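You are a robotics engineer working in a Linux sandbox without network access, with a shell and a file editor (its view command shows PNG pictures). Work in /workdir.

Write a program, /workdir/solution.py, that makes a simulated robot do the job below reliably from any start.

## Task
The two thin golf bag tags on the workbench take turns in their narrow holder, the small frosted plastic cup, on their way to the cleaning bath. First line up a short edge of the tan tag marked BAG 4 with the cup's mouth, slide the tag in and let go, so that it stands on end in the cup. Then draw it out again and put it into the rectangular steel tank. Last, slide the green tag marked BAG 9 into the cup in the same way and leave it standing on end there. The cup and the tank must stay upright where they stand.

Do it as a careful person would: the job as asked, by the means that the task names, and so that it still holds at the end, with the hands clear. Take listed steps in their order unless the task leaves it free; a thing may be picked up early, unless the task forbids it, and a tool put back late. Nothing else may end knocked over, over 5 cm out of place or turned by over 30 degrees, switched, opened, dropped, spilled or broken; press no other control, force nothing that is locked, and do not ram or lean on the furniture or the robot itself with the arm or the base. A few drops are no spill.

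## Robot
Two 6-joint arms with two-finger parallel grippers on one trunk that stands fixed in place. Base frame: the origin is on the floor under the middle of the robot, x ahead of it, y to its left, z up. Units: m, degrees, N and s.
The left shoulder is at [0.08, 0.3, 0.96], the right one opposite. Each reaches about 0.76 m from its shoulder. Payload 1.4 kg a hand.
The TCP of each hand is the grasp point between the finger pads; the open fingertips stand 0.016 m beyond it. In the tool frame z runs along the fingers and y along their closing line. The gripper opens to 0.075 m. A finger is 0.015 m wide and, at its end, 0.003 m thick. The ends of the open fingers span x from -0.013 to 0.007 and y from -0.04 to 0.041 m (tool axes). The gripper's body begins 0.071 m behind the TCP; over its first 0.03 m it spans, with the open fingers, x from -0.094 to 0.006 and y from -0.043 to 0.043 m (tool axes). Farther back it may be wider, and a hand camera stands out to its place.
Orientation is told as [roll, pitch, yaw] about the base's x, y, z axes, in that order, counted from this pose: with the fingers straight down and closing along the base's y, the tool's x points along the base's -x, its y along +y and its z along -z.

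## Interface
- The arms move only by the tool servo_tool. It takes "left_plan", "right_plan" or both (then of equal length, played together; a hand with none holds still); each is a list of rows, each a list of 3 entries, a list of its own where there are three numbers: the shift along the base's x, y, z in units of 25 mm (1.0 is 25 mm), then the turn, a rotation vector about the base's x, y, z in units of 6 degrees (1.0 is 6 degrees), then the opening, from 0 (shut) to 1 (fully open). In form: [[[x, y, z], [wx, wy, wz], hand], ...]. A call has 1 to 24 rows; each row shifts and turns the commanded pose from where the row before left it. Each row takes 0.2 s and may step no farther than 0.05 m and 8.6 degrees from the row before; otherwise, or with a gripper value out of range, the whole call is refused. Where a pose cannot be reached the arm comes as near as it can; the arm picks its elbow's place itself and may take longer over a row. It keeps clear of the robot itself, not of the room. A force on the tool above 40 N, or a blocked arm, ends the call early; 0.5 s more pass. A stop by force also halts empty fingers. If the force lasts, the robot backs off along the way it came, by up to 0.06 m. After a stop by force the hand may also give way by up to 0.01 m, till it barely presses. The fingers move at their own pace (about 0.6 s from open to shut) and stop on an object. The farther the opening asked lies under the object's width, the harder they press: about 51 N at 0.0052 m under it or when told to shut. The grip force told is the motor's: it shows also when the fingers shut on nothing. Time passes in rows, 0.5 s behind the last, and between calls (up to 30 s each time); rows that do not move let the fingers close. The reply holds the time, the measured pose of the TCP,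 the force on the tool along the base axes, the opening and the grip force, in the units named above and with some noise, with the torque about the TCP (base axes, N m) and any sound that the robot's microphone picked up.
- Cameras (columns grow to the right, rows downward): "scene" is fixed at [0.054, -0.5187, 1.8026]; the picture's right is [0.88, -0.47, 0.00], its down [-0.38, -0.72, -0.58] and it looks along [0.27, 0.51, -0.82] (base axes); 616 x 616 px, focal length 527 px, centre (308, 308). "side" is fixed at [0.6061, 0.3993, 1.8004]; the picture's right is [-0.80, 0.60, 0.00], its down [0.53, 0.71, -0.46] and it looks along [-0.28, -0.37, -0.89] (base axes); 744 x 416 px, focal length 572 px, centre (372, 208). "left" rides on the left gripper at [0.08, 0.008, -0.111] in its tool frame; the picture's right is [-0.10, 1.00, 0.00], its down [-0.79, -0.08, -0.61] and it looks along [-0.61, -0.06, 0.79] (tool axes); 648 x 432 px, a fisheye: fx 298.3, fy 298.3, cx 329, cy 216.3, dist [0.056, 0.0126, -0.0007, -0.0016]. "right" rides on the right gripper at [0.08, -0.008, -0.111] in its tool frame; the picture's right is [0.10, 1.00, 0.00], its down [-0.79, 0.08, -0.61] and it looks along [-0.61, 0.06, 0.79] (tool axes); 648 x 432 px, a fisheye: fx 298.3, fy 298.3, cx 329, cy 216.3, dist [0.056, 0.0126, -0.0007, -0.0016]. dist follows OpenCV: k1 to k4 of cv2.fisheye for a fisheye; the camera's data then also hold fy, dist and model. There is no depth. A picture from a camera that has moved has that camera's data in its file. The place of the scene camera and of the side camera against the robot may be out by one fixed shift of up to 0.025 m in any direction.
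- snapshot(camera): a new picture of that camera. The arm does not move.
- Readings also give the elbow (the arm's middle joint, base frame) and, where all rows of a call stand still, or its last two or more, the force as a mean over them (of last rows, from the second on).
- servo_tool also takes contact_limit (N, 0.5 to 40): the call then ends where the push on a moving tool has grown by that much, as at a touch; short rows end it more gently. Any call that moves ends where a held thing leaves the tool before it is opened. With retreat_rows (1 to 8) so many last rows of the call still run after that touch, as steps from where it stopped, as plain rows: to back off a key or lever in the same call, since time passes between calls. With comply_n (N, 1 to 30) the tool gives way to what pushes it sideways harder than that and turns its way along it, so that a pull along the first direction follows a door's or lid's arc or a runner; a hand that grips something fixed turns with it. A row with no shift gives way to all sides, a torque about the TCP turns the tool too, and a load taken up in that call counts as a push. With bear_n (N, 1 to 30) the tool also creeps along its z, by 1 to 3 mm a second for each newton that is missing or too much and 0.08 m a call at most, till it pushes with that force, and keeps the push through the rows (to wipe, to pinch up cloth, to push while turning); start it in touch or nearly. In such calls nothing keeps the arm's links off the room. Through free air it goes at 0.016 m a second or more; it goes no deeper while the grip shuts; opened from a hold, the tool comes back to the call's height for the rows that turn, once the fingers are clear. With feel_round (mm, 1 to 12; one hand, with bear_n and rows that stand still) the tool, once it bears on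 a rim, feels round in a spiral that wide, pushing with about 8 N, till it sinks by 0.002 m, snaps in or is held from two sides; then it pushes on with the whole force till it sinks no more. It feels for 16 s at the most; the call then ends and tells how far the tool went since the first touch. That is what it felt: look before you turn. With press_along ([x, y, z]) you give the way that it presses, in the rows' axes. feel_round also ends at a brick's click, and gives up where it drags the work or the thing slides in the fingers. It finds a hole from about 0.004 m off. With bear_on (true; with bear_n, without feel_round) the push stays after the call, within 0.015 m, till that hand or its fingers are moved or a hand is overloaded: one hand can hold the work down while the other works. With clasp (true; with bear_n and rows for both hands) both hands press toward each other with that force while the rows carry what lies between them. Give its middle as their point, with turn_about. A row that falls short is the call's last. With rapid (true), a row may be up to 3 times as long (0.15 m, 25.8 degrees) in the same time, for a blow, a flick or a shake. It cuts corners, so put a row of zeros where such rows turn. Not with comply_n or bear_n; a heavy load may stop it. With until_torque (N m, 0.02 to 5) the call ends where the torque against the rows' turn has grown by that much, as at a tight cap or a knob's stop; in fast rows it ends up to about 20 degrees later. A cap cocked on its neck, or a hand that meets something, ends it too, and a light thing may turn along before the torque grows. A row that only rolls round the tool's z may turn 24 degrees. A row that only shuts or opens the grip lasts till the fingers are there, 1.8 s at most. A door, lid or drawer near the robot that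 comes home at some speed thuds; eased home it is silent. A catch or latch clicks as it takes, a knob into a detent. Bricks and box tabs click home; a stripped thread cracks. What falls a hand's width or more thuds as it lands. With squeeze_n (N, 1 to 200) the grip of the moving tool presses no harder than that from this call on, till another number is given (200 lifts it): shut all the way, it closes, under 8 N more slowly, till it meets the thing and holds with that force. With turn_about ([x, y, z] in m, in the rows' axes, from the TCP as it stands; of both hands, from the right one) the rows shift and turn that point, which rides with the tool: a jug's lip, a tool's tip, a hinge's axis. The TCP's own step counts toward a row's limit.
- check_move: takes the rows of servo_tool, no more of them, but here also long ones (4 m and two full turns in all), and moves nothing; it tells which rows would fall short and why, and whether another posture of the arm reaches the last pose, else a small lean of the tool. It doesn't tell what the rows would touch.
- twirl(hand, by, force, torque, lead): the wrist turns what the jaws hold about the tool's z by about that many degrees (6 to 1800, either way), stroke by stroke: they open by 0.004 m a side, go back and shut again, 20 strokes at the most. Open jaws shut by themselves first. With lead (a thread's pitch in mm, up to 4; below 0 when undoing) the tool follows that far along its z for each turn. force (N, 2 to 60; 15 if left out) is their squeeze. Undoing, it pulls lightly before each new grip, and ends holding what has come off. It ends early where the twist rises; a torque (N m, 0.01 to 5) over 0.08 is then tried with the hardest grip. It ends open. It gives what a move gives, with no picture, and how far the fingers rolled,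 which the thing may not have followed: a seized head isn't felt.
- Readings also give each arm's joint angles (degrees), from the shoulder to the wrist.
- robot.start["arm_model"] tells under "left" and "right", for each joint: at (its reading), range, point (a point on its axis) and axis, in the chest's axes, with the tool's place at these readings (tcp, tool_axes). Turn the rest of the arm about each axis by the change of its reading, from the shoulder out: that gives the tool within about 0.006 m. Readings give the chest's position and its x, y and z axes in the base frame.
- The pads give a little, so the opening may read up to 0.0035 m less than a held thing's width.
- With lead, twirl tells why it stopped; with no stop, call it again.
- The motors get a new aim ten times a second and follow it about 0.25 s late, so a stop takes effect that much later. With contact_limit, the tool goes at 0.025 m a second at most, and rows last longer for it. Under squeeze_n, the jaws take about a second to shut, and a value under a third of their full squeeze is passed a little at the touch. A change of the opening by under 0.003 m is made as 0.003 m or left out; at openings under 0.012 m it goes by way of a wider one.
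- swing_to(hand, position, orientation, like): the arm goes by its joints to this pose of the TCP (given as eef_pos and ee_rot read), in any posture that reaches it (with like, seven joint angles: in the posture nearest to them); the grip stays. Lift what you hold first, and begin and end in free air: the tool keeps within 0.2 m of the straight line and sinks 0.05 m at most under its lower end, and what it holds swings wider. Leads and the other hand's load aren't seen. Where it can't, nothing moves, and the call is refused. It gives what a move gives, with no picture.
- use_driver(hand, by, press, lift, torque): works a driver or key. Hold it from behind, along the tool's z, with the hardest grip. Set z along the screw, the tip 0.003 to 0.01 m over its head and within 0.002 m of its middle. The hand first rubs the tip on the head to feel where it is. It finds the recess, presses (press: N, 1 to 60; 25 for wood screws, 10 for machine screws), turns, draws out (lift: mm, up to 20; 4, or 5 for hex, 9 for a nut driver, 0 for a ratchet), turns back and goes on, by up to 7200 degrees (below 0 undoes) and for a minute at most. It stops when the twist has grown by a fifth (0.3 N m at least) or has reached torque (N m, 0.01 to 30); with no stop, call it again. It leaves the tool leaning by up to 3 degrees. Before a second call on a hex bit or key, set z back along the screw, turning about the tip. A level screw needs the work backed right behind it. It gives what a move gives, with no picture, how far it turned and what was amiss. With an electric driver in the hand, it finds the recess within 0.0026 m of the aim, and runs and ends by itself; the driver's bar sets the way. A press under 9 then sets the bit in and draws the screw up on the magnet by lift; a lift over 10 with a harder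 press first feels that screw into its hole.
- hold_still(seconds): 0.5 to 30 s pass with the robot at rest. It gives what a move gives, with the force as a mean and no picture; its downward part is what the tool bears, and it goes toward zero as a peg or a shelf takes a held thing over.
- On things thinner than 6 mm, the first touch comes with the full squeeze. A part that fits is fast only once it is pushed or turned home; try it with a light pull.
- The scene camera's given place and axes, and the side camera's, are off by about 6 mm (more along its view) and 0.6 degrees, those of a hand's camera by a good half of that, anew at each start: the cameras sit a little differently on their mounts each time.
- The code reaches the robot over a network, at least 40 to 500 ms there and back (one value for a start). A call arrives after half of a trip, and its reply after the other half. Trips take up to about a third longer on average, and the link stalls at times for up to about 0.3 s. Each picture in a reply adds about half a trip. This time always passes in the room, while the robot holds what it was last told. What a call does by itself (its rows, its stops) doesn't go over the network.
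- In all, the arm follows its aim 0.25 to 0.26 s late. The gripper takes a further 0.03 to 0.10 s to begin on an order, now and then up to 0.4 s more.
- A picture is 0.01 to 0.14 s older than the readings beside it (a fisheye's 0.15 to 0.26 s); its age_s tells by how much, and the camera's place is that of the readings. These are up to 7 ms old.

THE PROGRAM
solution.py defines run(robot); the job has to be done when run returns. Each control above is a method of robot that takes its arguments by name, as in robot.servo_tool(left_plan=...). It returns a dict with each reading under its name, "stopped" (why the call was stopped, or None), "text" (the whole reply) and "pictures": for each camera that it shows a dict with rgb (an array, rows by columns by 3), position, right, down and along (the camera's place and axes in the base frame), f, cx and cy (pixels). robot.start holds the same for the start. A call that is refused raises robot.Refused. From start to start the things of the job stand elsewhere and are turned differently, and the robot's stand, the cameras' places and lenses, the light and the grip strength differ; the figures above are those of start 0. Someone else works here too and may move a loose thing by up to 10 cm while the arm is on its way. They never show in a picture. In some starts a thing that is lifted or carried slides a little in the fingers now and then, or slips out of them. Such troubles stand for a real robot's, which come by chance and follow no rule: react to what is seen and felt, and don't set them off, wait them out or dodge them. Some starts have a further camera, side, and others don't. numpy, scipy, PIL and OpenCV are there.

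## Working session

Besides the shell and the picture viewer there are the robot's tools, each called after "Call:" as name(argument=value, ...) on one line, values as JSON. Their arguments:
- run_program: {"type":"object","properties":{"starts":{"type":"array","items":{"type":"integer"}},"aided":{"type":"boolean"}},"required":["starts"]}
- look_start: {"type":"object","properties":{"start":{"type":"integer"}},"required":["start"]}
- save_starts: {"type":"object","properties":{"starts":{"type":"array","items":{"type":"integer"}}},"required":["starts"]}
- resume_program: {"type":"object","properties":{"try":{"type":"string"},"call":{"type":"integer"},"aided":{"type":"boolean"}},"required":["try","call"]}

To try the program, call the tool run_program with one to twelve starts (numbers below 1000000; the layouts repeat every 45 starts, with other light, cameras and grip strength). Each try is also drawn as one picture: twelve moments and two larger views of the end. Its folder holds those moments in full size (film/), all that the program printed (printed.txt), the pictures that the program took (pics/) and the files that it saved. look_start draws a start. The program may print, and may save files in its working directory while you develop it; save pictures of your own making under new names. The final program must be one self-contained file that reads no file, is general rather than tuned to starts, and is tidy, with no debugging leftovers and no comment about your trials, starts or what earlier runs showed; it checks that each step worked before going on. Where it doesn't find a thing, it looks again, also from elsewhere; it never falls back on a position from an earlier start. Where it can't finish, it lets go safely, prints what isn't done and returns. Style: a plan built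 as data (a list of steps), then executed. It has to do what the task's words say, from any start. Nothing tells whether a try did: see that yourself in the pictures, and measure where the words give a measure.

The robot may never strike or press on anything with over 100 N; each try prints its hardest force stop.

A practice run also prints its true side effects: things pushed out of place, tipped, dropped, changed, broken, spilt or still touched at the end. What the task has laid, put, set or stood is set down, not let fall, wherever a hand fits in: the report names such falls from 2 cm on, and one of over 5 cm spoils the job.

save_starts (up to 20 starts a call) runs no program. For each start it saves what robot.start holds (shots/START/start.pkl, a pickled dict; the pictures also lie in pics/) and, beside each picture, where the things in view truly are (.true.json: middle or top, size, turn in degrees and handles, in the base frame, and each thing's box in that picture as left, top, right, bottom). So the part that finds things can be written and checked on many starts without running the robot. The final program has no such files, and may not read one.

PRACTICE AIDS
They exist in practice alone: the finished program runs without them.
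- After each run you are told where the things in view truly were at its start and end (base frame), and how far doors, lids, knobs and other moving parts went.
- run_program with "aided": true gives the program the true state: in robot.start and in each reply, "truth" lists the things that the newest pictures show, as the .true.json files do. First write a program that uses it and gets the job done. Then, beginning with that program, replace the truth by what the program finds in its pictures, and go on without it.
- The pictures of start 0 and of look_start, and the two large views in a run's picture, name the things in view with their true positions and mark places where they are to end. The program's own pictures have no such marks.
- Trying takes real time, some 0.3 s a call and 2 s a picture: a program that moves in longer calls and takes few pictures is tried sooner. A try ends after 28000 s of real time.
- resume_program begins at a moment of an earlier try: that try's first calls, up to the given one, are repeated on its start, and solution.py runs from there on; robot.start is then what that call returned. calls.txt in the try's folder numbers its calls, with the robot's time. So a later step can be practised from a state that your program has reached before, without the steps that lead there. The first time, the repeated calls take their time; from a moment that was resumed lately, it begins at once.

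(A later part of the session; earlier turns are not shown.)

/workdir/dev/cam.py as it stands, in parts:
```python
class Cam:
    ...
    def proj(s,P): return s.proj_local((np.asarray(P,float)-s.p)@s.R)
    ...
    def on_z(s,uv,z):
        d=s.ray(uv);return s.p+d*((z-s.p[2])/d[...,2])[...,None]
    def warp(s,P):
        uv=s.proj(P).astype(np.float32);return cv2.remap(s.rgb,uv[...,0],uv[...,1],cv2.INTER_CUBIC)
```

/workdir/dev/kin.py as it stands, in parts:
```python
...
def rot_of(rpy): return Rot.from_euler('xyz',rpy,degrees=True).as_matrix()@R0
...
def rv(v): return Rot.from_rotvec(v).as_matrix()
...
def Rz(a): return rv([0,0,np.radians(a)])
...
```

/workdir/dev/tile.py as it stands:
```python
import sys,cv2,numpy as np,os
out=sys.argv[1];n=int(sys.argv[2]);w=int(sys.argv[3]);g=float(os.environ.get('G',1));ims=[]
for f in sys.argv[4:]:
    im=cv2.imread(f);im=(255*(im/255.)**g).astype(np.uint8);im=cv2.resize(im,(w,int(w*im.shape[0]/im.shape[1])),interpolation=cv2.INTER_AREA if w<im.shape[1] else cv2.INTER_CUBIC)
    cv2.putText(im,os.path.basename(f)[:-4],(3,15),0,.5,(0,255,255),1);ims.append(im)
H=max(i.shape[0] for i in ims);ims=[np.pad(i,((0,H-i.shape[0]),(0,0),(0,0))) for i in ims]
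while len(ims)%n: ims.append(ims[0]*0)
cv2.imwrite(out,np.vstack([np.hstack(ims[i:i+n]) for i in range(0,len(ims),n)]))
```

Call:
run_program(starts=[1], aided=true)

```text
start 1: the program ran to its end; ended at 42 s after 48 calls; force stops 0; side effects: bag tag is still touched; picture: runs/005_start1/film.png
truly, at the start (base frame, m): bag tag middle [0.371, -0.074, 0.882], turned 119.0 degrees; dosing cup top [0.449, 0.067, 0.884], turned -62.0 degrees; ultrasonic pot top [0.456, 0.245, 0.884], turned -84.0 degrees; bag tag middle [0.475, -0.103, 0.882], turned -48.0 degrees; screw of the shaft vise middle [0.29, -0.57, 0.961], turned to 0.0 degrees (shut 0.0, open 2880.0); lift-out tank of the ultrasonic bath middle [0.456, 0.245, 0.93], turned -84.0 degrees; jaw of the shaft vise middle [0.419, -0.57, 0.944], slid to 0.0 (shut 0.0, open 0.048); wooden shoe brush middle [0.57, 0.3, 0.899], turned -90.0 degrees; clear dosing cup middle [0.449, 0.067, 0.925], turned -62.0 degrees; red ball marker middle [0.476, -0.3, 0.882], turned 90.0 degrees; trolley battery middle [0.57, 0.505, 0.955], turned -90.0 degrees; blow button of the air compressor middle [0.615, -0.365, 0.932], slid to -0.0 (shut 0.0, open 0.003)
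truly, at the end (base frame, m): bag tag middle [0.459, 0.076, 1.023], turned -38.0 degrees; dosing cup top [0.449, 0.067, 0.884], turned -62.0 degrees; ultrasonic pot top [0.456, 0.245, 0.884], turned -84.0 degrees; bag tag middle [0.475, -0.103, 0.882], turned -48.0 degrees; clear dosing cup middle [0.449, 0.067, 0.925], turned -62.0 degrees; lift-out tank of the ultrasonic bath middle [0.456, 0.245, 0.93], turned -84.0 degrees; wooden shoe brush middle [0.57, 0.3, 0.899], turned -90.0 degrees; polishing cloth middle [0.702, 0.068, 0.883], its own corners [[0.603, 0.171, 0.884], [0.597, -0.026, 0.883], [0.796, -0.032, 0.883], [0.802, 0.165, 0.884]], 100% lying open; open tin of white shoe polish middle [0.75, 0.21, 0.89], turned -90.0 degrees; trolley battery middle [0.57, 0.505, 0.955], turned -90.0 degrees; red ball marker middle [0.476, -0.3, 0.882], turned 90.0 degrees; open tin of brown shoe polish middle [0.75, 0.305, 0.89], turned -90.0 degrees; orange golf tee middle [0.798, -0.015, 1.313], turned 90.0 degrees
truly, parts that move: screw of the shaft vise turns from 0 (shut) to 2880 (open) degrees: 0 at the start, 0 to 0 on the way, 0 at the end; jaw of the shaft vise slides from 0 (shut) to 48 (open) mm: 0 at the start, 0 to 0 on the way, 0 at the end; blow button of the air compressor slides from 0 (shut) to 3 (open) mm: -0 at the start, -0 to -0 on the way, -0 at the end
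-0.3, 0.3, 1.4] [-0.03, 0.05, -0.01] 0.075 0.1 None []
0.027 cmd [ 0.3885 -0.1055  0.907 ] err [0.1469 0.2863 3.7   ] [ 0.06   -0.721   0.2623] F [-1.1, 0.8, 1.0] [-0.02, 0.02, 0.0] 0.075 0.1 None []
0.024 cmd [ 0.3885 -0.1055  0.904 ] err [ 0.3469 -0.2137  3.8   ] [ 0.0135 -0.639   0.1963] F [0.3, 0.7, 1.3] [-0.05, 0.03, 0.04] 0.075 0.0 None []
0.021 cmd [ 0.3885 -0.1055  0.901 ] err [ 0.4469 -0.0137  3.8   ] [-0.0324 -0.5569  0.2302] F [0.3, 0.4, 2.2] [-0.1, 0.01, 0.04] 0.075 0.0 None []
0.018000000000000002 cmd [ 0.3885 -0.1055  0.898 ] err [1.2469 0.1863 5.2   ] [ 0.1059 -0.8031  0.2283] F [0.2, 0.1, 1.5] [-0.08, 0.0, 0.05] 0.075 0.0 None []
0.015000000000000003 cmd [ 0.3885 -0.1055  0.895 ] err [0.3469 0.2863 4.8   ] [ 0.06   -0.721   0.2623] F [0.5, 0.3, 1.9] [-0.07, 0.04, -0.01] 0.075 0.0 None []
0.012000000000000004 cmd [ 0.3885 -0.1055  0.892 ] err [ 0.5469 -0.0137  7.4   ] [ 0.1465 -0.6721  0.1617] F [0.7, -0.1, 2.8] [-0.17, 0.08, 0.03] 0.075 0.0 None []
0.009000000000000005 cmd [ 0.3885 -0.1055  0.889 ] err [ 0.5469  0.1863 10.3   ] [ 0.2796 -0.7052  0.127 ] F [2.3, 0.0, 4.2] [-0.19, 0.11, 0.07] 0.075 0.0 None []
0.006000000000000005 cmd [ 0.3885 -0.1055  0.886 ] err [ 0.2469  0.4863 13.2   ] [ 0.9348 -0.4458 -0.1122] F [2.3, -0.1, 6.0] [-0.23, 0.17, 0.08] 0.075 0.0 None []
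0.003000000000000006 cmd [ 0.3885 -0.1055  0.883 ] err [ 0.1469  0.6863 16.1   ] [ 1.022  -0.3969 -0.113 ] F [1.6, -0.6, 6.5] [-0.24, 0.2, 0.09] 0.075 0.2 None []
6.938893903907228e-18 cmd [ 0.3885 -0.1055  0.88  ] err [ 0.2469  0.6863 19.    ] [ 1.2833 -0.2525 -0.3152] F [2.4, -0.9, 7.4] [-0.3, 0.26, 0.13] 0.075 0.0 None []
-0.0029999999999999923 cmd [ 0.3885 -0.1055  0.877 ] err [ 0.3469  0.4863 21.8   ] [ 1.5905 -0.1896 -0.4527] F [1.4, -1.3, 9.1] [-0.3, 0.28, 0.16] 0.075 0.0 None []
shut cmd [ 0.3885 -0.1055  0.877 ] err [-6.7531 -3.0137 20.3   ] [ 0.911   1.6695 -0.3093] F [-0.1, -3.5, 8.8] [-0.28, 0.23, 0.04] 0.0489 53.9 None []
lift cmd [ 0.3885 -0.1055  0.94  ] err [-1.6531  0.1863 -7.3   ] [0.0279 0.9809 0.3115] F [0.2, 0.4, -2.6] [0.05, -0.01, 0.05] 0.0487 53.9 None []
up cmd [ 0.36 -0.08  1.08] err [-0.2  0.6 -2.3] [-0.0865  0.7058 -0.0683] F [2.3, 1.4, 1.7] [-0.04, 0.08, 0.03] 0.0487 53.5 None []
over cmd [0.449 0.067 1.08 ] err [-0.9 -1.8  0.4] [ 0.0393 -0.3605  0.2356] F [-2.1, -3.8, -1.5] [-0.01, -0.02, 0.01] 0.0487 54.1 None []
over cmd [0.449 0.067 1.06 ] err [ 0.  -0.5  4.8] [ 0.1045 -0.4363  0.2355] F [0.9, 0.5, 1.4] [-0.08, -0.01, 0.0] 0.0487 53.6 None []
```

```bash
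cd /workdir/runs/005_start1; head -6 printed.txt; ls pics | grep png | tr '\n' ' '; cd pics; python3 ../../../dev/tile.py ../../../dev/v.png 3 648 $(ls *.png | grep -v ^000 | grep -v side | sed -n '1,3p;5p;10,11p;13,16p;19,20p')
```

```text
a cmd [ 0.33 -0.2   1.05] err [1.  0.6 0.6] [0.2911 0.213  0.3997] F [1.6, -0.4, 2.0] [0.02, 0.02, 0.02] 0.075 0.2 None []
h cmd [ 0.3885 -0.1055  0.97  ] err [-1.4531 -0.3137  0.8   ] [-0.0826 -0.2618  0.4319] F [-3.0, 0.1, -0.8] [-0.03, -0.07, 0.04] 0.075 0.0 None []
0.06 cmd [ 0.3885 -0.1055  0.94  ] err [-0.0531  0.2863  3.9   ] [ 0.0606 -0.721   0.3623] F [0.2, -0.6, 1.5] [-0.05, 0.04, 0.05] 0.075 0.0 None []
0.04 cmd [ 0.3885 -0.1055  0.92  ] err [-0.0531  0.3863  4.9   ] [ 0.1066 -0.803   0.3283] F [0.2, -0.1, 1.7] [-0.07, -0.02, 0.03] 0.075 0.1 None []
0.03 cmd [ 0.3885 -0.1055  0.91  ] err [-0.7531 -0.0137  3.5   ] [ 0.014  -0.639   0.2963] F [-0.3, 0.3, 1.4] [-0.03, 0.05, -0.01] 0.075 0.1 None []
0.027 cmd [ 0.3885 -0.1055  0.907 ] err [0.1469 0.2863 3.7   ] [ 0.06   -0.721   0.2623] F [-1.1, 0.8, 1.0] [-0.02, 0.02, 0.0] 0.075 0.1 None []
000_left.png 000_right.png 000_scene.png 000_side.png 003_right.png 007_right.png 009_right.png 011_right.png 014_right.png 017_right.png 021_right.png 024_right.png 028_right.png 031_right.png 035_right.png 036_scene.png 038_right.png 042_right.png 045_left.png 046_scene.png 049_right.png 050_left.png 051_scene.png 052_side.png 054_right.png 
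```

View /workdir/dev/v.png

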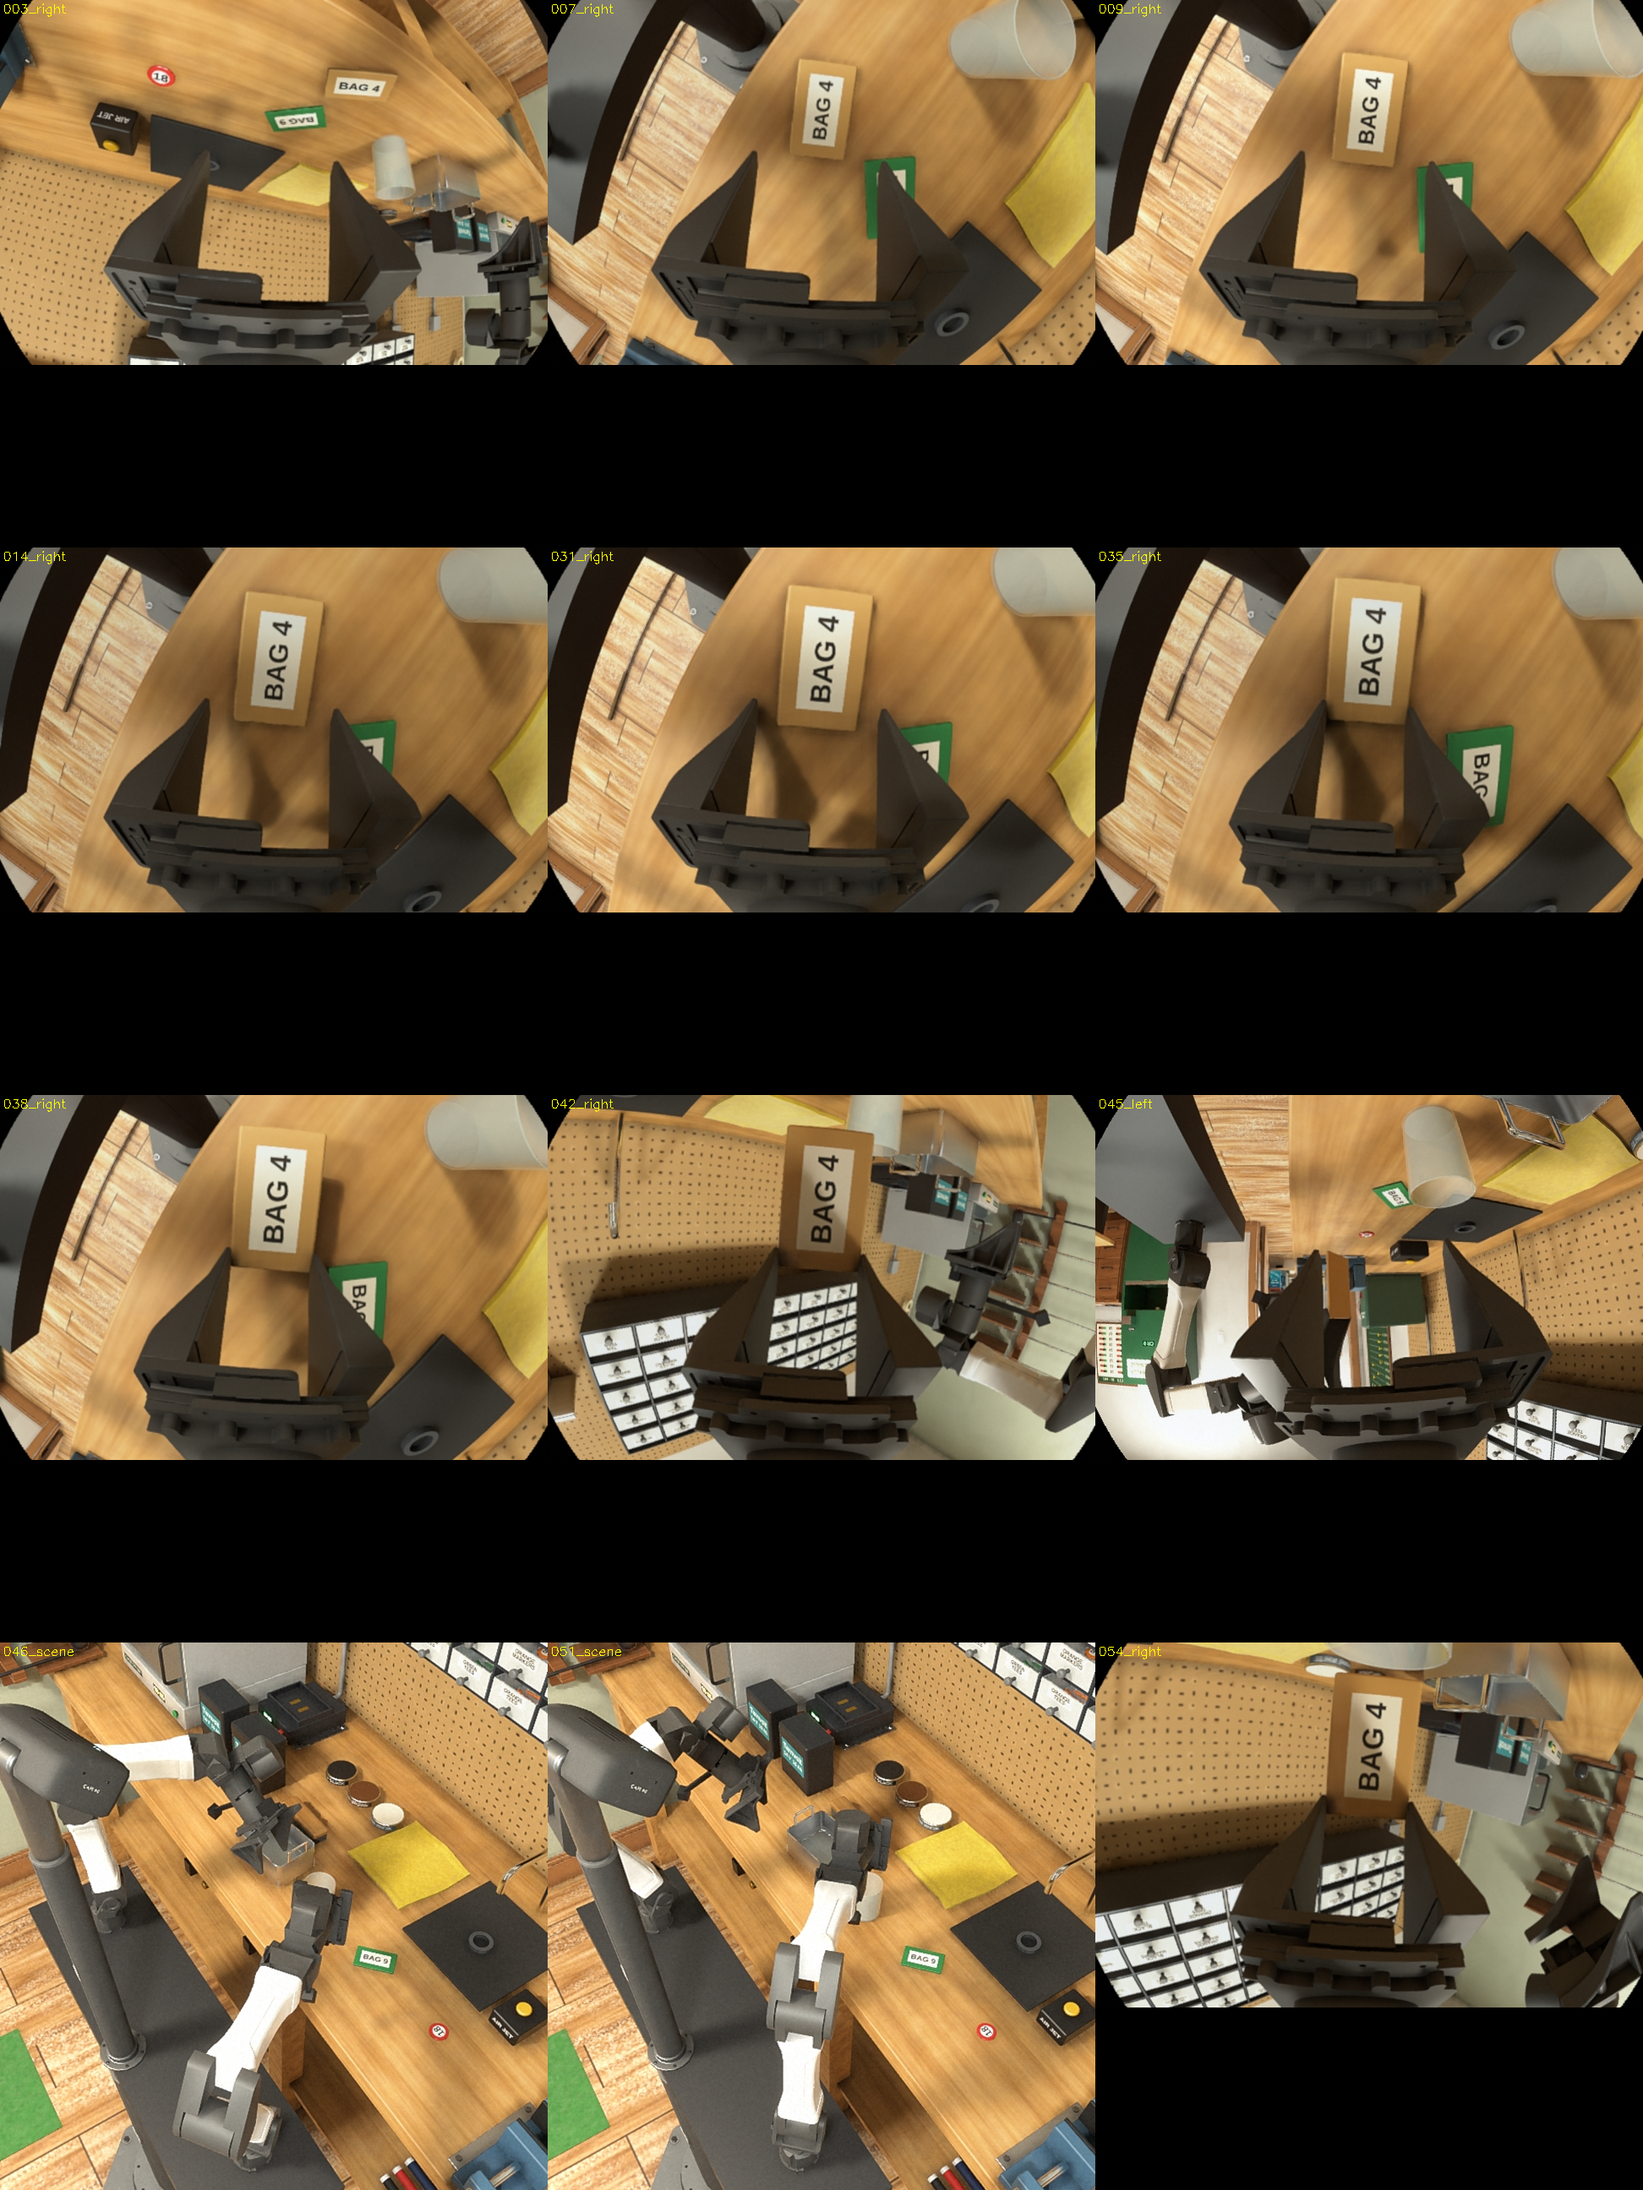

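```bash
cd /workdir; cat > dev/t5.py <<'E'
for f in('kin','cam'): exec(open(f'dev/{f}.py').read())
from scipy.optimize import least_squares
from scipy.ndimage import map_coordinates
log=pickle.load(open('runs/005_start1/log.pkl','rb'))
def rect_pts(a,b,n=12,m=.12):
    t=np.linspace(-1+m,1-m,n);o=np.ones(n)
    P=np.vstack([np.c_[a*t,b*o],np.c_[a*t,-b*o],np.c_[a*o,b*t],np.c_[-a*o,b*t]]);N=np.vstack([np.c_[0*o,o],np.c_[0*o,-o],np.c_[o,0*o],np.c_[-o,0*o]])
    return np.c_[P,np.zeros(4*n)],np.c_[N,np.zeros(4*n)]
def fit(c,R,p,a,b,rng=(6,3,2)):
    img=c.rgb[...,2].astype(float);P,N=rect_pts(a,b);T=np.cross(N,[0,0,1])
    for w in rng:
        uv=c.proj(p+P@R.T);t=c.proj(p+(P+T*1e-4)@R.T)-uv;n=np.c_[t[:,1],-t[:,0]];n/=np.linalg.norm(n,axis=1)[:,None]
        n*=np.sign(((c.proj(p+(P+N*1e-4)@R.T)-uv)*n).sum(1))[:,None]
        s=np.arange(-w-.5,w+.51,.25);q=uv[:,None]+s[None,:,None]*n[:,None]
        v=map_coordinates(img,[q[...,1],q[...,0]],order=1);g=np.maximum(v[:,:-4]-v[:,4:],0);ss=s[2:-2]
        k=g.argmax(1);wt=np.maximum(g-.5*g.max(1)[:,None],0)*(abs(ss[None]-ss[k][:,None])<2)+1e-9;d=(wt*ss).sum(1)/wt.sum(1);tg=uv+d[:,None]*n
        f=lambda x:((c.proj(p+x[3:]*.1+P@(rv(x[:3])@R).T)-tg)*n).sum(1)
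        r=least_squares(f,np.zeros(6),loss='soft_l1',f_scale=.3);R=rv(r.x[:3])@R;p=p+r.x[3:]*.1
    return R,p,np.sqrt(np.mean(r.fun**2))
def init(c,p):
    im=c.rgb.astype(float);m=((im[...,2]>.78*im[...,0])&(im[...,2]>100)).astype(np.uint8)
    n,l,st,ce=cv2.connectedComponentsWithStats(m);u=c.proj(p);k=min([i for i in range(1,n) if st[i,4]>150],key=lambda i:np.linalg.norm(ce[i]-u))
    ys,xs=np.nonzero(l==k);Q=c.on_z(np.c_[xs,ys],.885)[:,:2]*1000;(cx,cy),(w,h),an=cv2.minAreaRect(Q.astype(np.float32))
    if w<h:w,h,an=h,w,an+90
    return Rz(an),np.array([cx/1e3,cy/1e3,.885]),w,h
if __name__=='__main__':
  tp=np.array([.371,-.074,.885])
  for i in range(0,10):
    t,r=log[i];c=Cam(r['pictures']['right']);R,p,w,h=init(c,tp);R,p,e=fit(c,R,p,.0336,.015)
    if R[1,0]<0:R=R@Rz(180)
    tcp=np.array(r['right_eef_pos']);Rc=Rz(119)@R.T
    print(t,f'{w:.1f} {h:.1f} rms{e:.2f}',p,'rot err',Rot.from_matrix(Rc).as_rotvec(degrees=True).round(2),'tcp err',((tp+Rc@(tcp-p)-tcp)*1000).round(1),'cam err',((tp+Rc@(c.p-p)-c.p)*1000).round(1))
    if i==9:
        X,Y=np.meshgrid(np.arange(-50,50,.1)/1000,np.arange(-35,35,.1)/1000);im=c.warp(p+X[...,None]*R[:,0]-Y[...,None]*R[:,1])[:,:,::-1].copy()
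        cv2.rectangle(im,(80,100),(920,600),(0,0,255),1);cv2.imwrite('dev/v.png',im)
E
python3 dev/t5.py
```

```text
a 58.8 26.0 rms0.10 [ 0.3948 -0.0579  0.8622] rot err [-0.47  2.23  3.  ] tcp err [ -8.9 -17.5  26.2] cam err [ -3.8 -22.8  30.9]
h 58.2 27.5 rms0.30 [ 0.3707 -0.0802  0.8683] rot err [-13.26  -6.3    1.49] tcp err [-11.   30.8  21. ] cam err [-25.8  59.    7.4]
0.06 58.4 27.3 rms0.37 [ 0.3716 -0.0797  0.87  ] rot err [-12.87  -6.6    1.29] tcp err [-9.1 23.3 20.3] cam err [-24.5  50.6   6.8]
0.04 58.5 27.3 rms0.41 [ 0.3722 -0.0797  0.8712] rot err [-12.62  -6.37   1.36] tcp err [-7.  18.6 19.5] cam err [-21.9  45.3   6.5]
0.03 58.4 27.4 rms0.46 [ 0.3726 -0.08    0.871 ] rot err [-11.15  -5.88   1.41] tcp err [-5.7 15.2 19.5] cam err [-19.6  38.9   8.2]
0.024 58.7 27.5 rms0.50 [ 0.3727 -0.08    0.8714] rot err [-11.26  -5.82   1.43] tcp err [-5.1 14.2 19.4] cam err [-18.9  38.1   8. ]
0.018000000000000002 58.6 27.6 rms0.54 [ 0.3727 -0.0799  0.8717] rot err [-11.15  -6.08   1.33] tcp err [-4.8 13.  19.2] cam err [-19.1  36.7   7.7]
0.012000000000000004 58.6 27.7 rms0.53 [ 0.373  -0.08    0.8715] rot err [-10.68  -5.75   1.29] tcp err [-4.6 12.  19.1] cam err [-18.2  34.8   8.4]
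0.006000000000000005 58.4 27.5 rms0.55 [ 0.3723 -0.0787  0.871 ] rot err [-11.51  -5.83   1.14] tcp err [-4.  11.3 20.2] cam err [-17.6  36.    9.1]
6.938893903907228e-18 58.3 27.4 rms0.57 [ 0.3722 -0.078   0.8704] rot err [-11.65  -5.86   1.14] tcp err [-4.  10.7 20.9] cam err [-17.7  35.8   9.8]
```

View /workdir/dev/v.png

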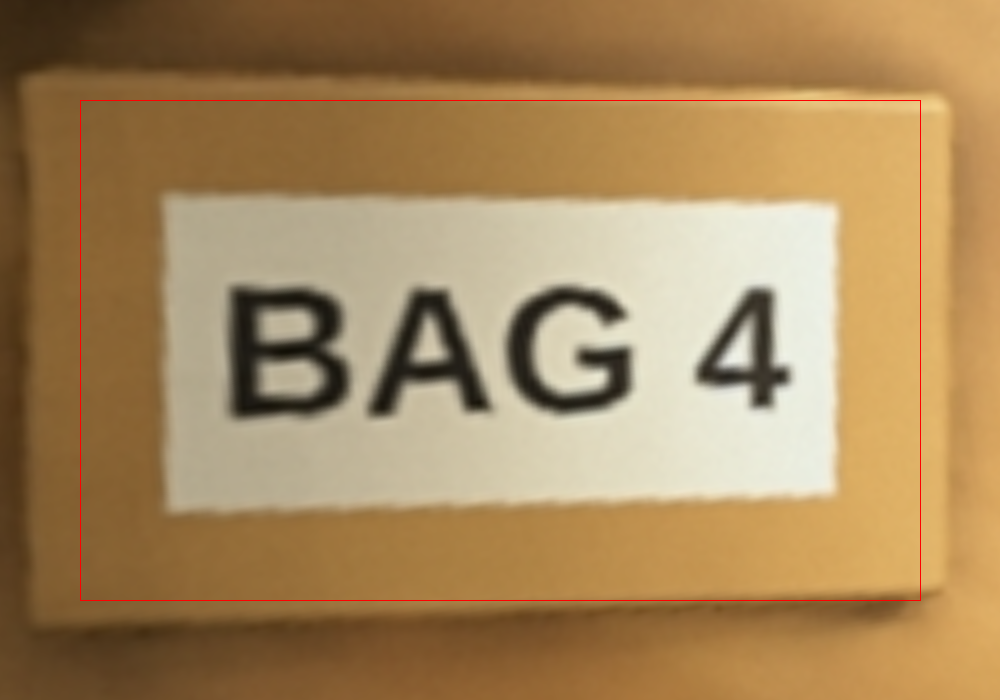

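```bash
cd /workdir; cat > dev/t6.py <<'E'
__name__='x';exec(open('dev/t5.py').read())
tp=np.array([.371,-.074,.885])
for b in (.0135,.01375,.014,.01425):
  es=[]
  for i in range(0,10):
    t,r=log[i];c=Cam(r['pictures']['right']);R,p,w,h=init(c,tp);R,p,e=fit(c,R,p,.03,b);es.append(e)
  print(b,np.round(es,2))
for i in range(0,10):
    t,r=log[i];c=Cam(r['pictures']['right']);R,p,w,h=init(c,tp);R,p,e=fit(c,R,p,.03,.014)
    if R[1,0]<0:R=R@Rz(180)
    tcp=np.array(r['right_eef_pos']);Rc=Rz(119)@R.T
    print(t,f'{w:.1f} {h:.1f} rms{e:.2f}',p,'rot err',Rot.from_matrix(Rc).as_rotvec(degrees=True).round(2),'tcp err',((tp+Rc@(tcp-p)-tcp)*1000).round(1),'cam err',((tp+Rc@(c.p-p)-c.p)*1000).round(1))
    if i==9:
        X,Y=np.meshgrid(np.arange(-50,50,.1)/1000,np.arange(-35,35,.1)/1000);im=c.warp(p+X[...,None]*R[:,0]-Y[...,None]*R[:,1])[:,:,::-1].copy()
        cv2.rectangle(im,(80,100),(920,600),(0,0,255),1);cv2.imwrite('dev/v.png',im)
E
python3 dev/t6.py
```

```text
0.0135 [0.1  0.27 0.33 0.37 0.41 0.44 0.49 0.47 0.48 0.5 ]
0.01375 [0.1  0.2  0.24 0.25 0.25 0.28 0.35 0.32 0.3  0.32]
0.014 [0.11 0.13 0.15 0.13 0.12 0.15 0.14 0.14 0.15 0.14]
0.01425 [0.11 0.17 0.2  0.21 0.22 0.25 0.22 0.23 0.27 0.26]
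a 58.8 26.0 rms0.11 [ 0.3768 -0.0776  0.887 ] rot err [-0.19 -0.17  2.16] tcp err [-1.7  2.5 -1.8] cam err [ 0.2 -1.6 -1.9]
h 58.2 27.5 rms0.13 [ 0.3697 -0.0791  0.8853] rot err [-2.17 -1.67  1.61] tcp err [-0.5  8.9  1.1] cam err [-5.2 13.  -0.9]
0.06 58.4 27.3 rms0.15 [ 0.3704 -0.0785  0.8848] rot err [-1.61 -1.4   1.52] tcp err [-0.2  6.7  1.3] cam err [-4.2  9.6 -0.2]
0.04 58.5 27.3 rms0.13 [ 0.3709 -0.0784  0.8845] rot err [-1.12 -1.5   1.58] tcp err [-0.3  5.7  1.4] cam err [-4.5  7.5  0.1]
0.03 58.4 27.4 rms0.12 [ 0.3713 -0.0788  0.8846] rot err [-1.03 -2.41  1.62] tcp err [-0.8  5.7  1.5] cam err [-7.1  7.3 -0.2]
0.024 58.7 27.5 rms0.15 [ 0.3715 -0.0788  0.8846] rot err [-1.35 -2.42  1.56] tcp err [-0.8  5.8  1.8] cam err [-7.1  8.1 -0.2]
0.018000000000000002 58.6 27.6 rms0.14 [ 0.3714 -0.0785  0.8845] rot err [-0.82 -1.11  1.49] tcp err [-0.1  5.3  1.2] cam err [-3.4  6.4  0.3]
0.012000000000000004 58.6 27.7 rms0.14 [ 0.3718 -0.0786  0.8843] rot err [-0.62 -1.26  1.51] tcp err [-0.4  5.2  1.4] cam err [-4.   5.9  0.5]
0.006000000000000005 58.4 27.5 rms0.15 [ 0.3711 -0.0775  0.8838] rot err [-1.14 -1.27  1.35] tcp err [0.2 4.2 2.1] cam err [-3.3  6.2  1. ]
6.938893903907228e-18 58.3 27.4 rms0.14 [ 0.3711 -0.0769  0.8834] rot err [-1.32 -1.84  1.27] tcp err [0.  3.6 2.8] cam err [-4.8  6.1  1.3]
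```

View /workdir/dev/v.png

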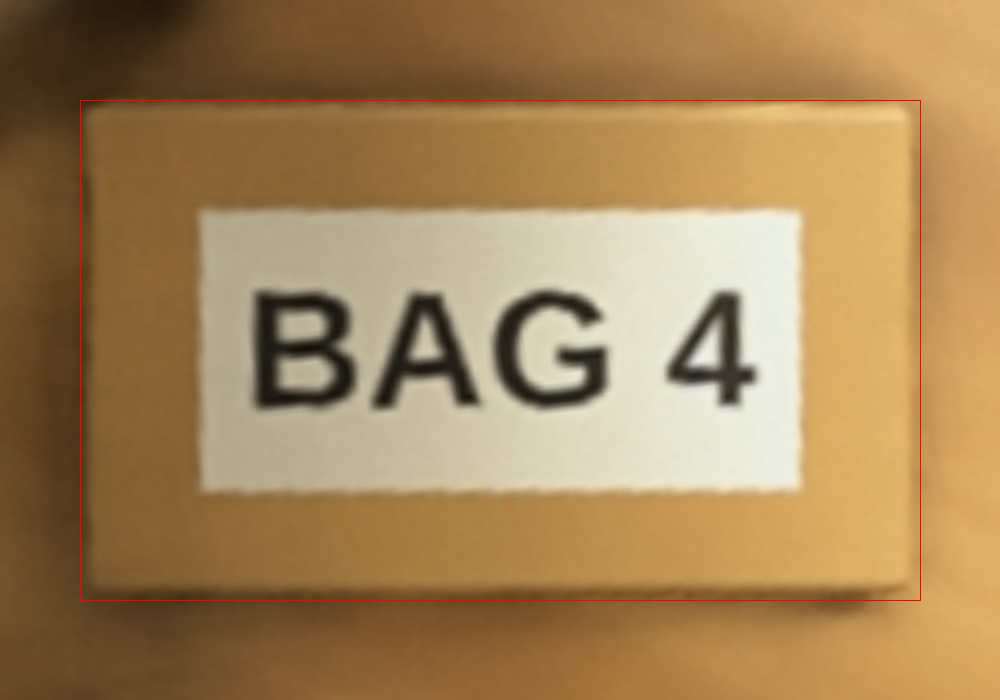

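```bash
cd /workdir/runs/005_start1/pics; python3 - <<'E'
import cv2,numpy as np
def cr(f,x,y,w,h,s): return cv2.resize(cv2.imread(f)[y:y+h,x:x+w],None,fx=s,fy=s,interpolation=cv2.INTER_CUBIC)
a=cr('045_left.png',330,0,160,160,4);b=cr('007_right.png',470,0,160,160,4)
c=cv2.imread('050_left.png');d=cv2.imread('049_right.png')
cv2.imwrite('/workdir/dev/v.png',np.vstack([np.pad(np.hstack([a,b]),((0,0),(0,16),(0,0))),np.hstack([c,d])]))
E
```

```text
(no output)
```

View /workdir/dev/v.png

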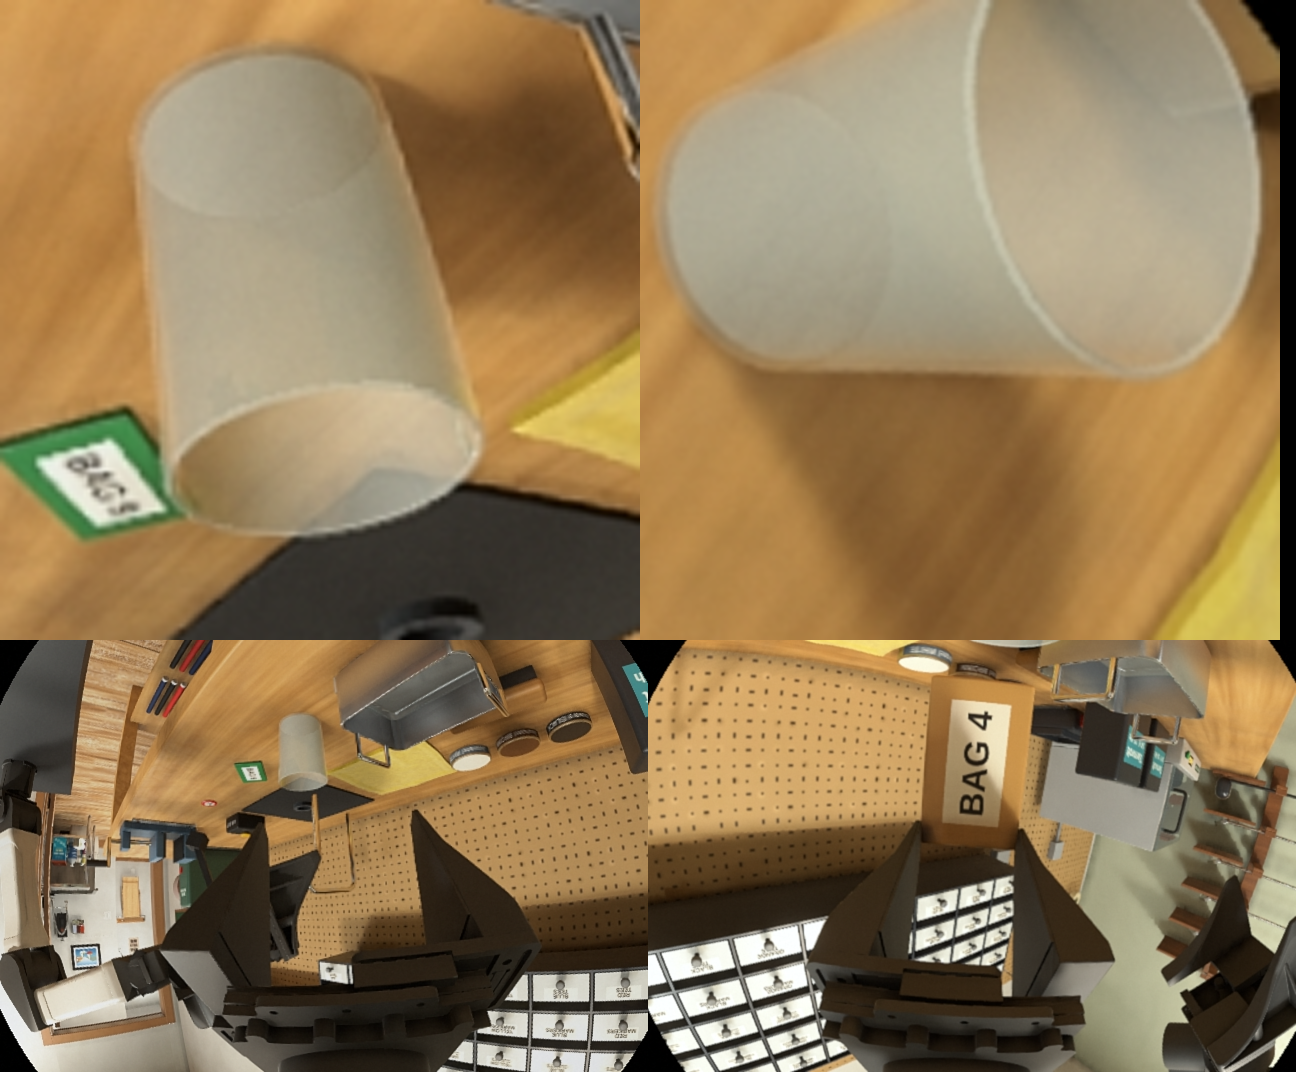

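```bash
cd /workdir; cat > dev/t7.py <<'E'
for f in('kin','cam'): exec(open(f'dev/{f}.py').read())
out=[]
for a in('left','right'):
    ims=[];X=[]
    for s in range(60):
        st=pickle.load(open(f'shots/{s}/start.pkl','rb'));c=Cam(st['pictures'][a]);ims.append(c.rgb)
        R=rot_of(st[a+'_ee_rot']);p=np.array(st[a+'_eef_pos']);X.append(np.r_[(c.p-p)@R,(R.T@c.R).ravel()])
    X=np.array(X);print(a,X.mean(0),X.std(0))
    m=np.mean(ims,0).astype(np.uint8)
    out.append(np.hstack([cv2.resize(i[150:380,130:540,::-1],None,fx=2,fy=2,interpolation=cv2.INTER_CUBIC) for i in (m,ims[6])]))
cv2.imwrite('dev/v.png',np.vstack(out))
E
python3 dev/t7.py
```

```text
left [ 0.0804  0.0079 -0.1108 -0.0976 -0.787  -0.6091  0.9952 -0.0773 -0.0597 -0.0001 -0.6121  0.7908] [0.0009 0.0009 0.0002 0.0009 0.0006 0.0008 0.0001 0.0009 0.0009 0.001  0.0008 0.0006]
right [ 0.0804 -0.0079 -0.1106  0.0973 -0.7871 -0.6091  0.9953  0.0769  0.0596 -0.0001 -0.612   0.7908] [0.0008 0.0008 0.0002 0.001  0.0005 0.0006 0.0001 0.0012 0.0009 0.001  0.0006 0.0005]
```

View /workdir/dev/v.png

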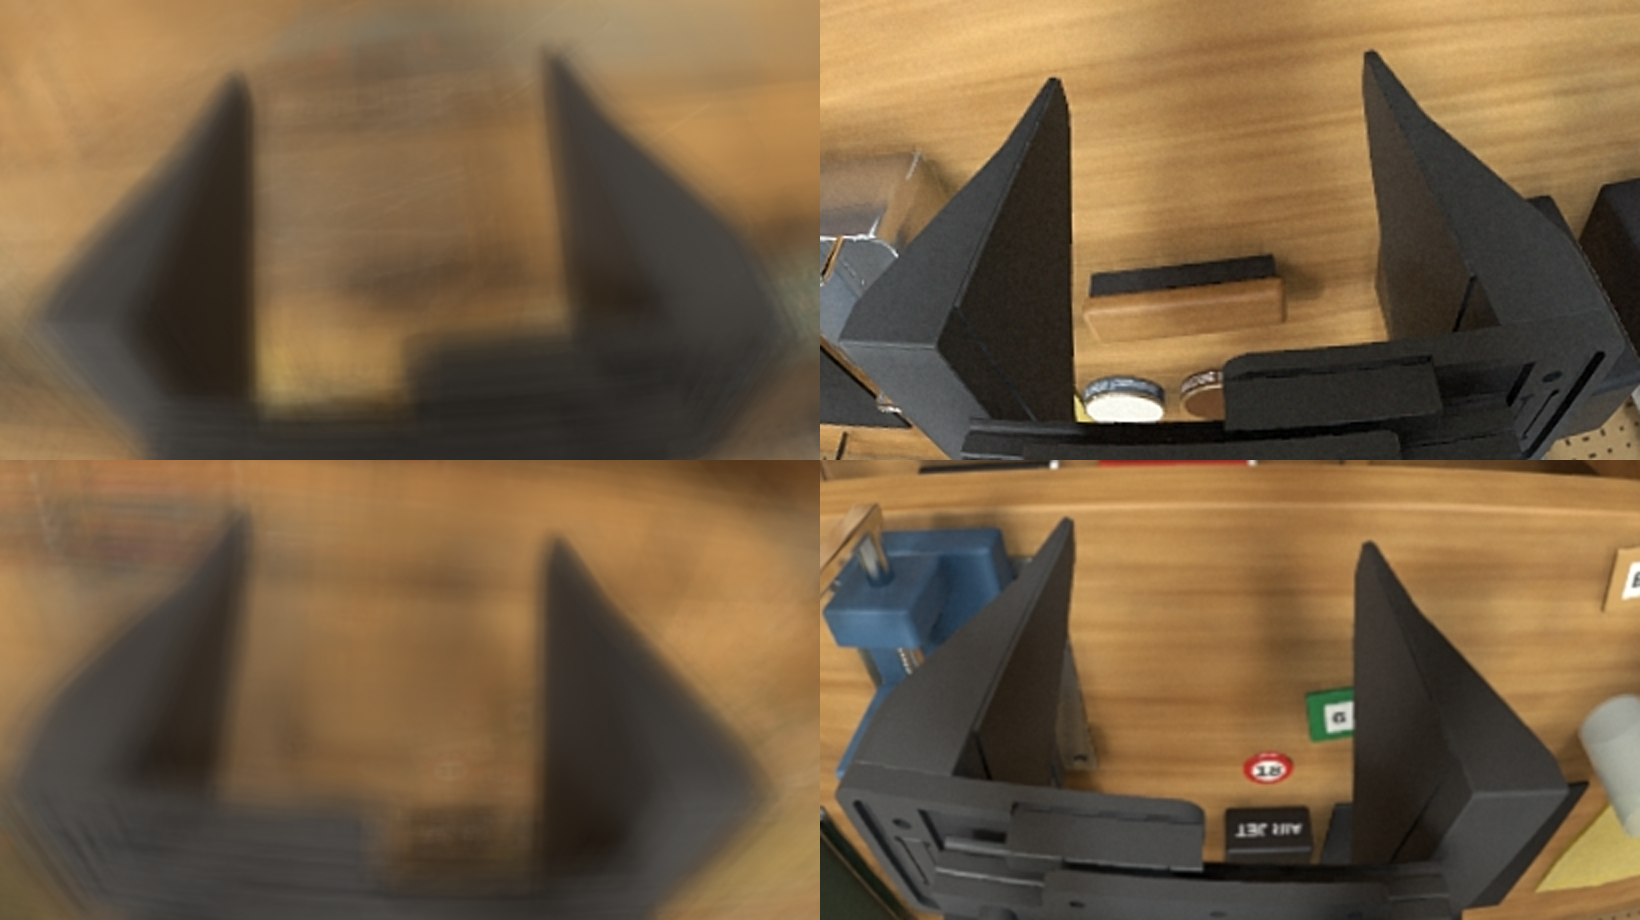

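```bash
cd /workdir; cat > dev/t8.py <<'E'
for f in('kin','cam'): exec(open(f'dev/{f}.py').read())
from scipy.optimize import least_squares
from scipy.ndimage import map_coordinates,gaussian_filter
def mount(side):
    R=np.array([[-.0975*side,-.787,-.6091],[.9952,-.0771*side,-.0597*side],[0,-.612,.7908]]);u,_,vt=np.linalg.svd(R)
    return np.array([.0804,.0079*side,-.1107]),u@vt
def tcam(pic,side,x=np.zeros(6)):
    c=Cam(pic);p,R=mount(side);c.p=p+x[:3];c.R=rv(x[3:])@R;return c
S=[pickle.load(open(f'shots/{s}/start.pkl','rb')) for s in range(60)]
c=tcam(S[6]['pictures']['right'],-1)
px=lambda a:(np.array(a,float)-[820,460])/2+[130,150]
def hit(uv,ax,v): d=c.ray(uv);return c.p+d*((v-c.p[ax])/d[:,ax])[:,None]
outer=hit(px([(1374,545),(1400,590),(1420,618),(1500,705),(1565,790)]),0,.006);print(outer)
inner=hit(px([(1363,545),(1356,575),(1354,700),(1353,850)]),1,.0375);print(inner)
E
python3 dev/t8.py
```

```text
[[ 0.006   0.0379  0.0098]
 [ 0.006   0.0401 -0.008 ]
 [ 0.006   0.0423 -0.0175]
 [ 0.006   0.0523 -0.0417]
 [ 0.006   0.0584 -0.0612]]
[[ 0.0015  0.0375  0.0166]
 [-0.0073  0.0375  0.0155]
 [-0.028   0.0375 -0.0102]
 [-0.0477  0.0375 -0.0421]]
```

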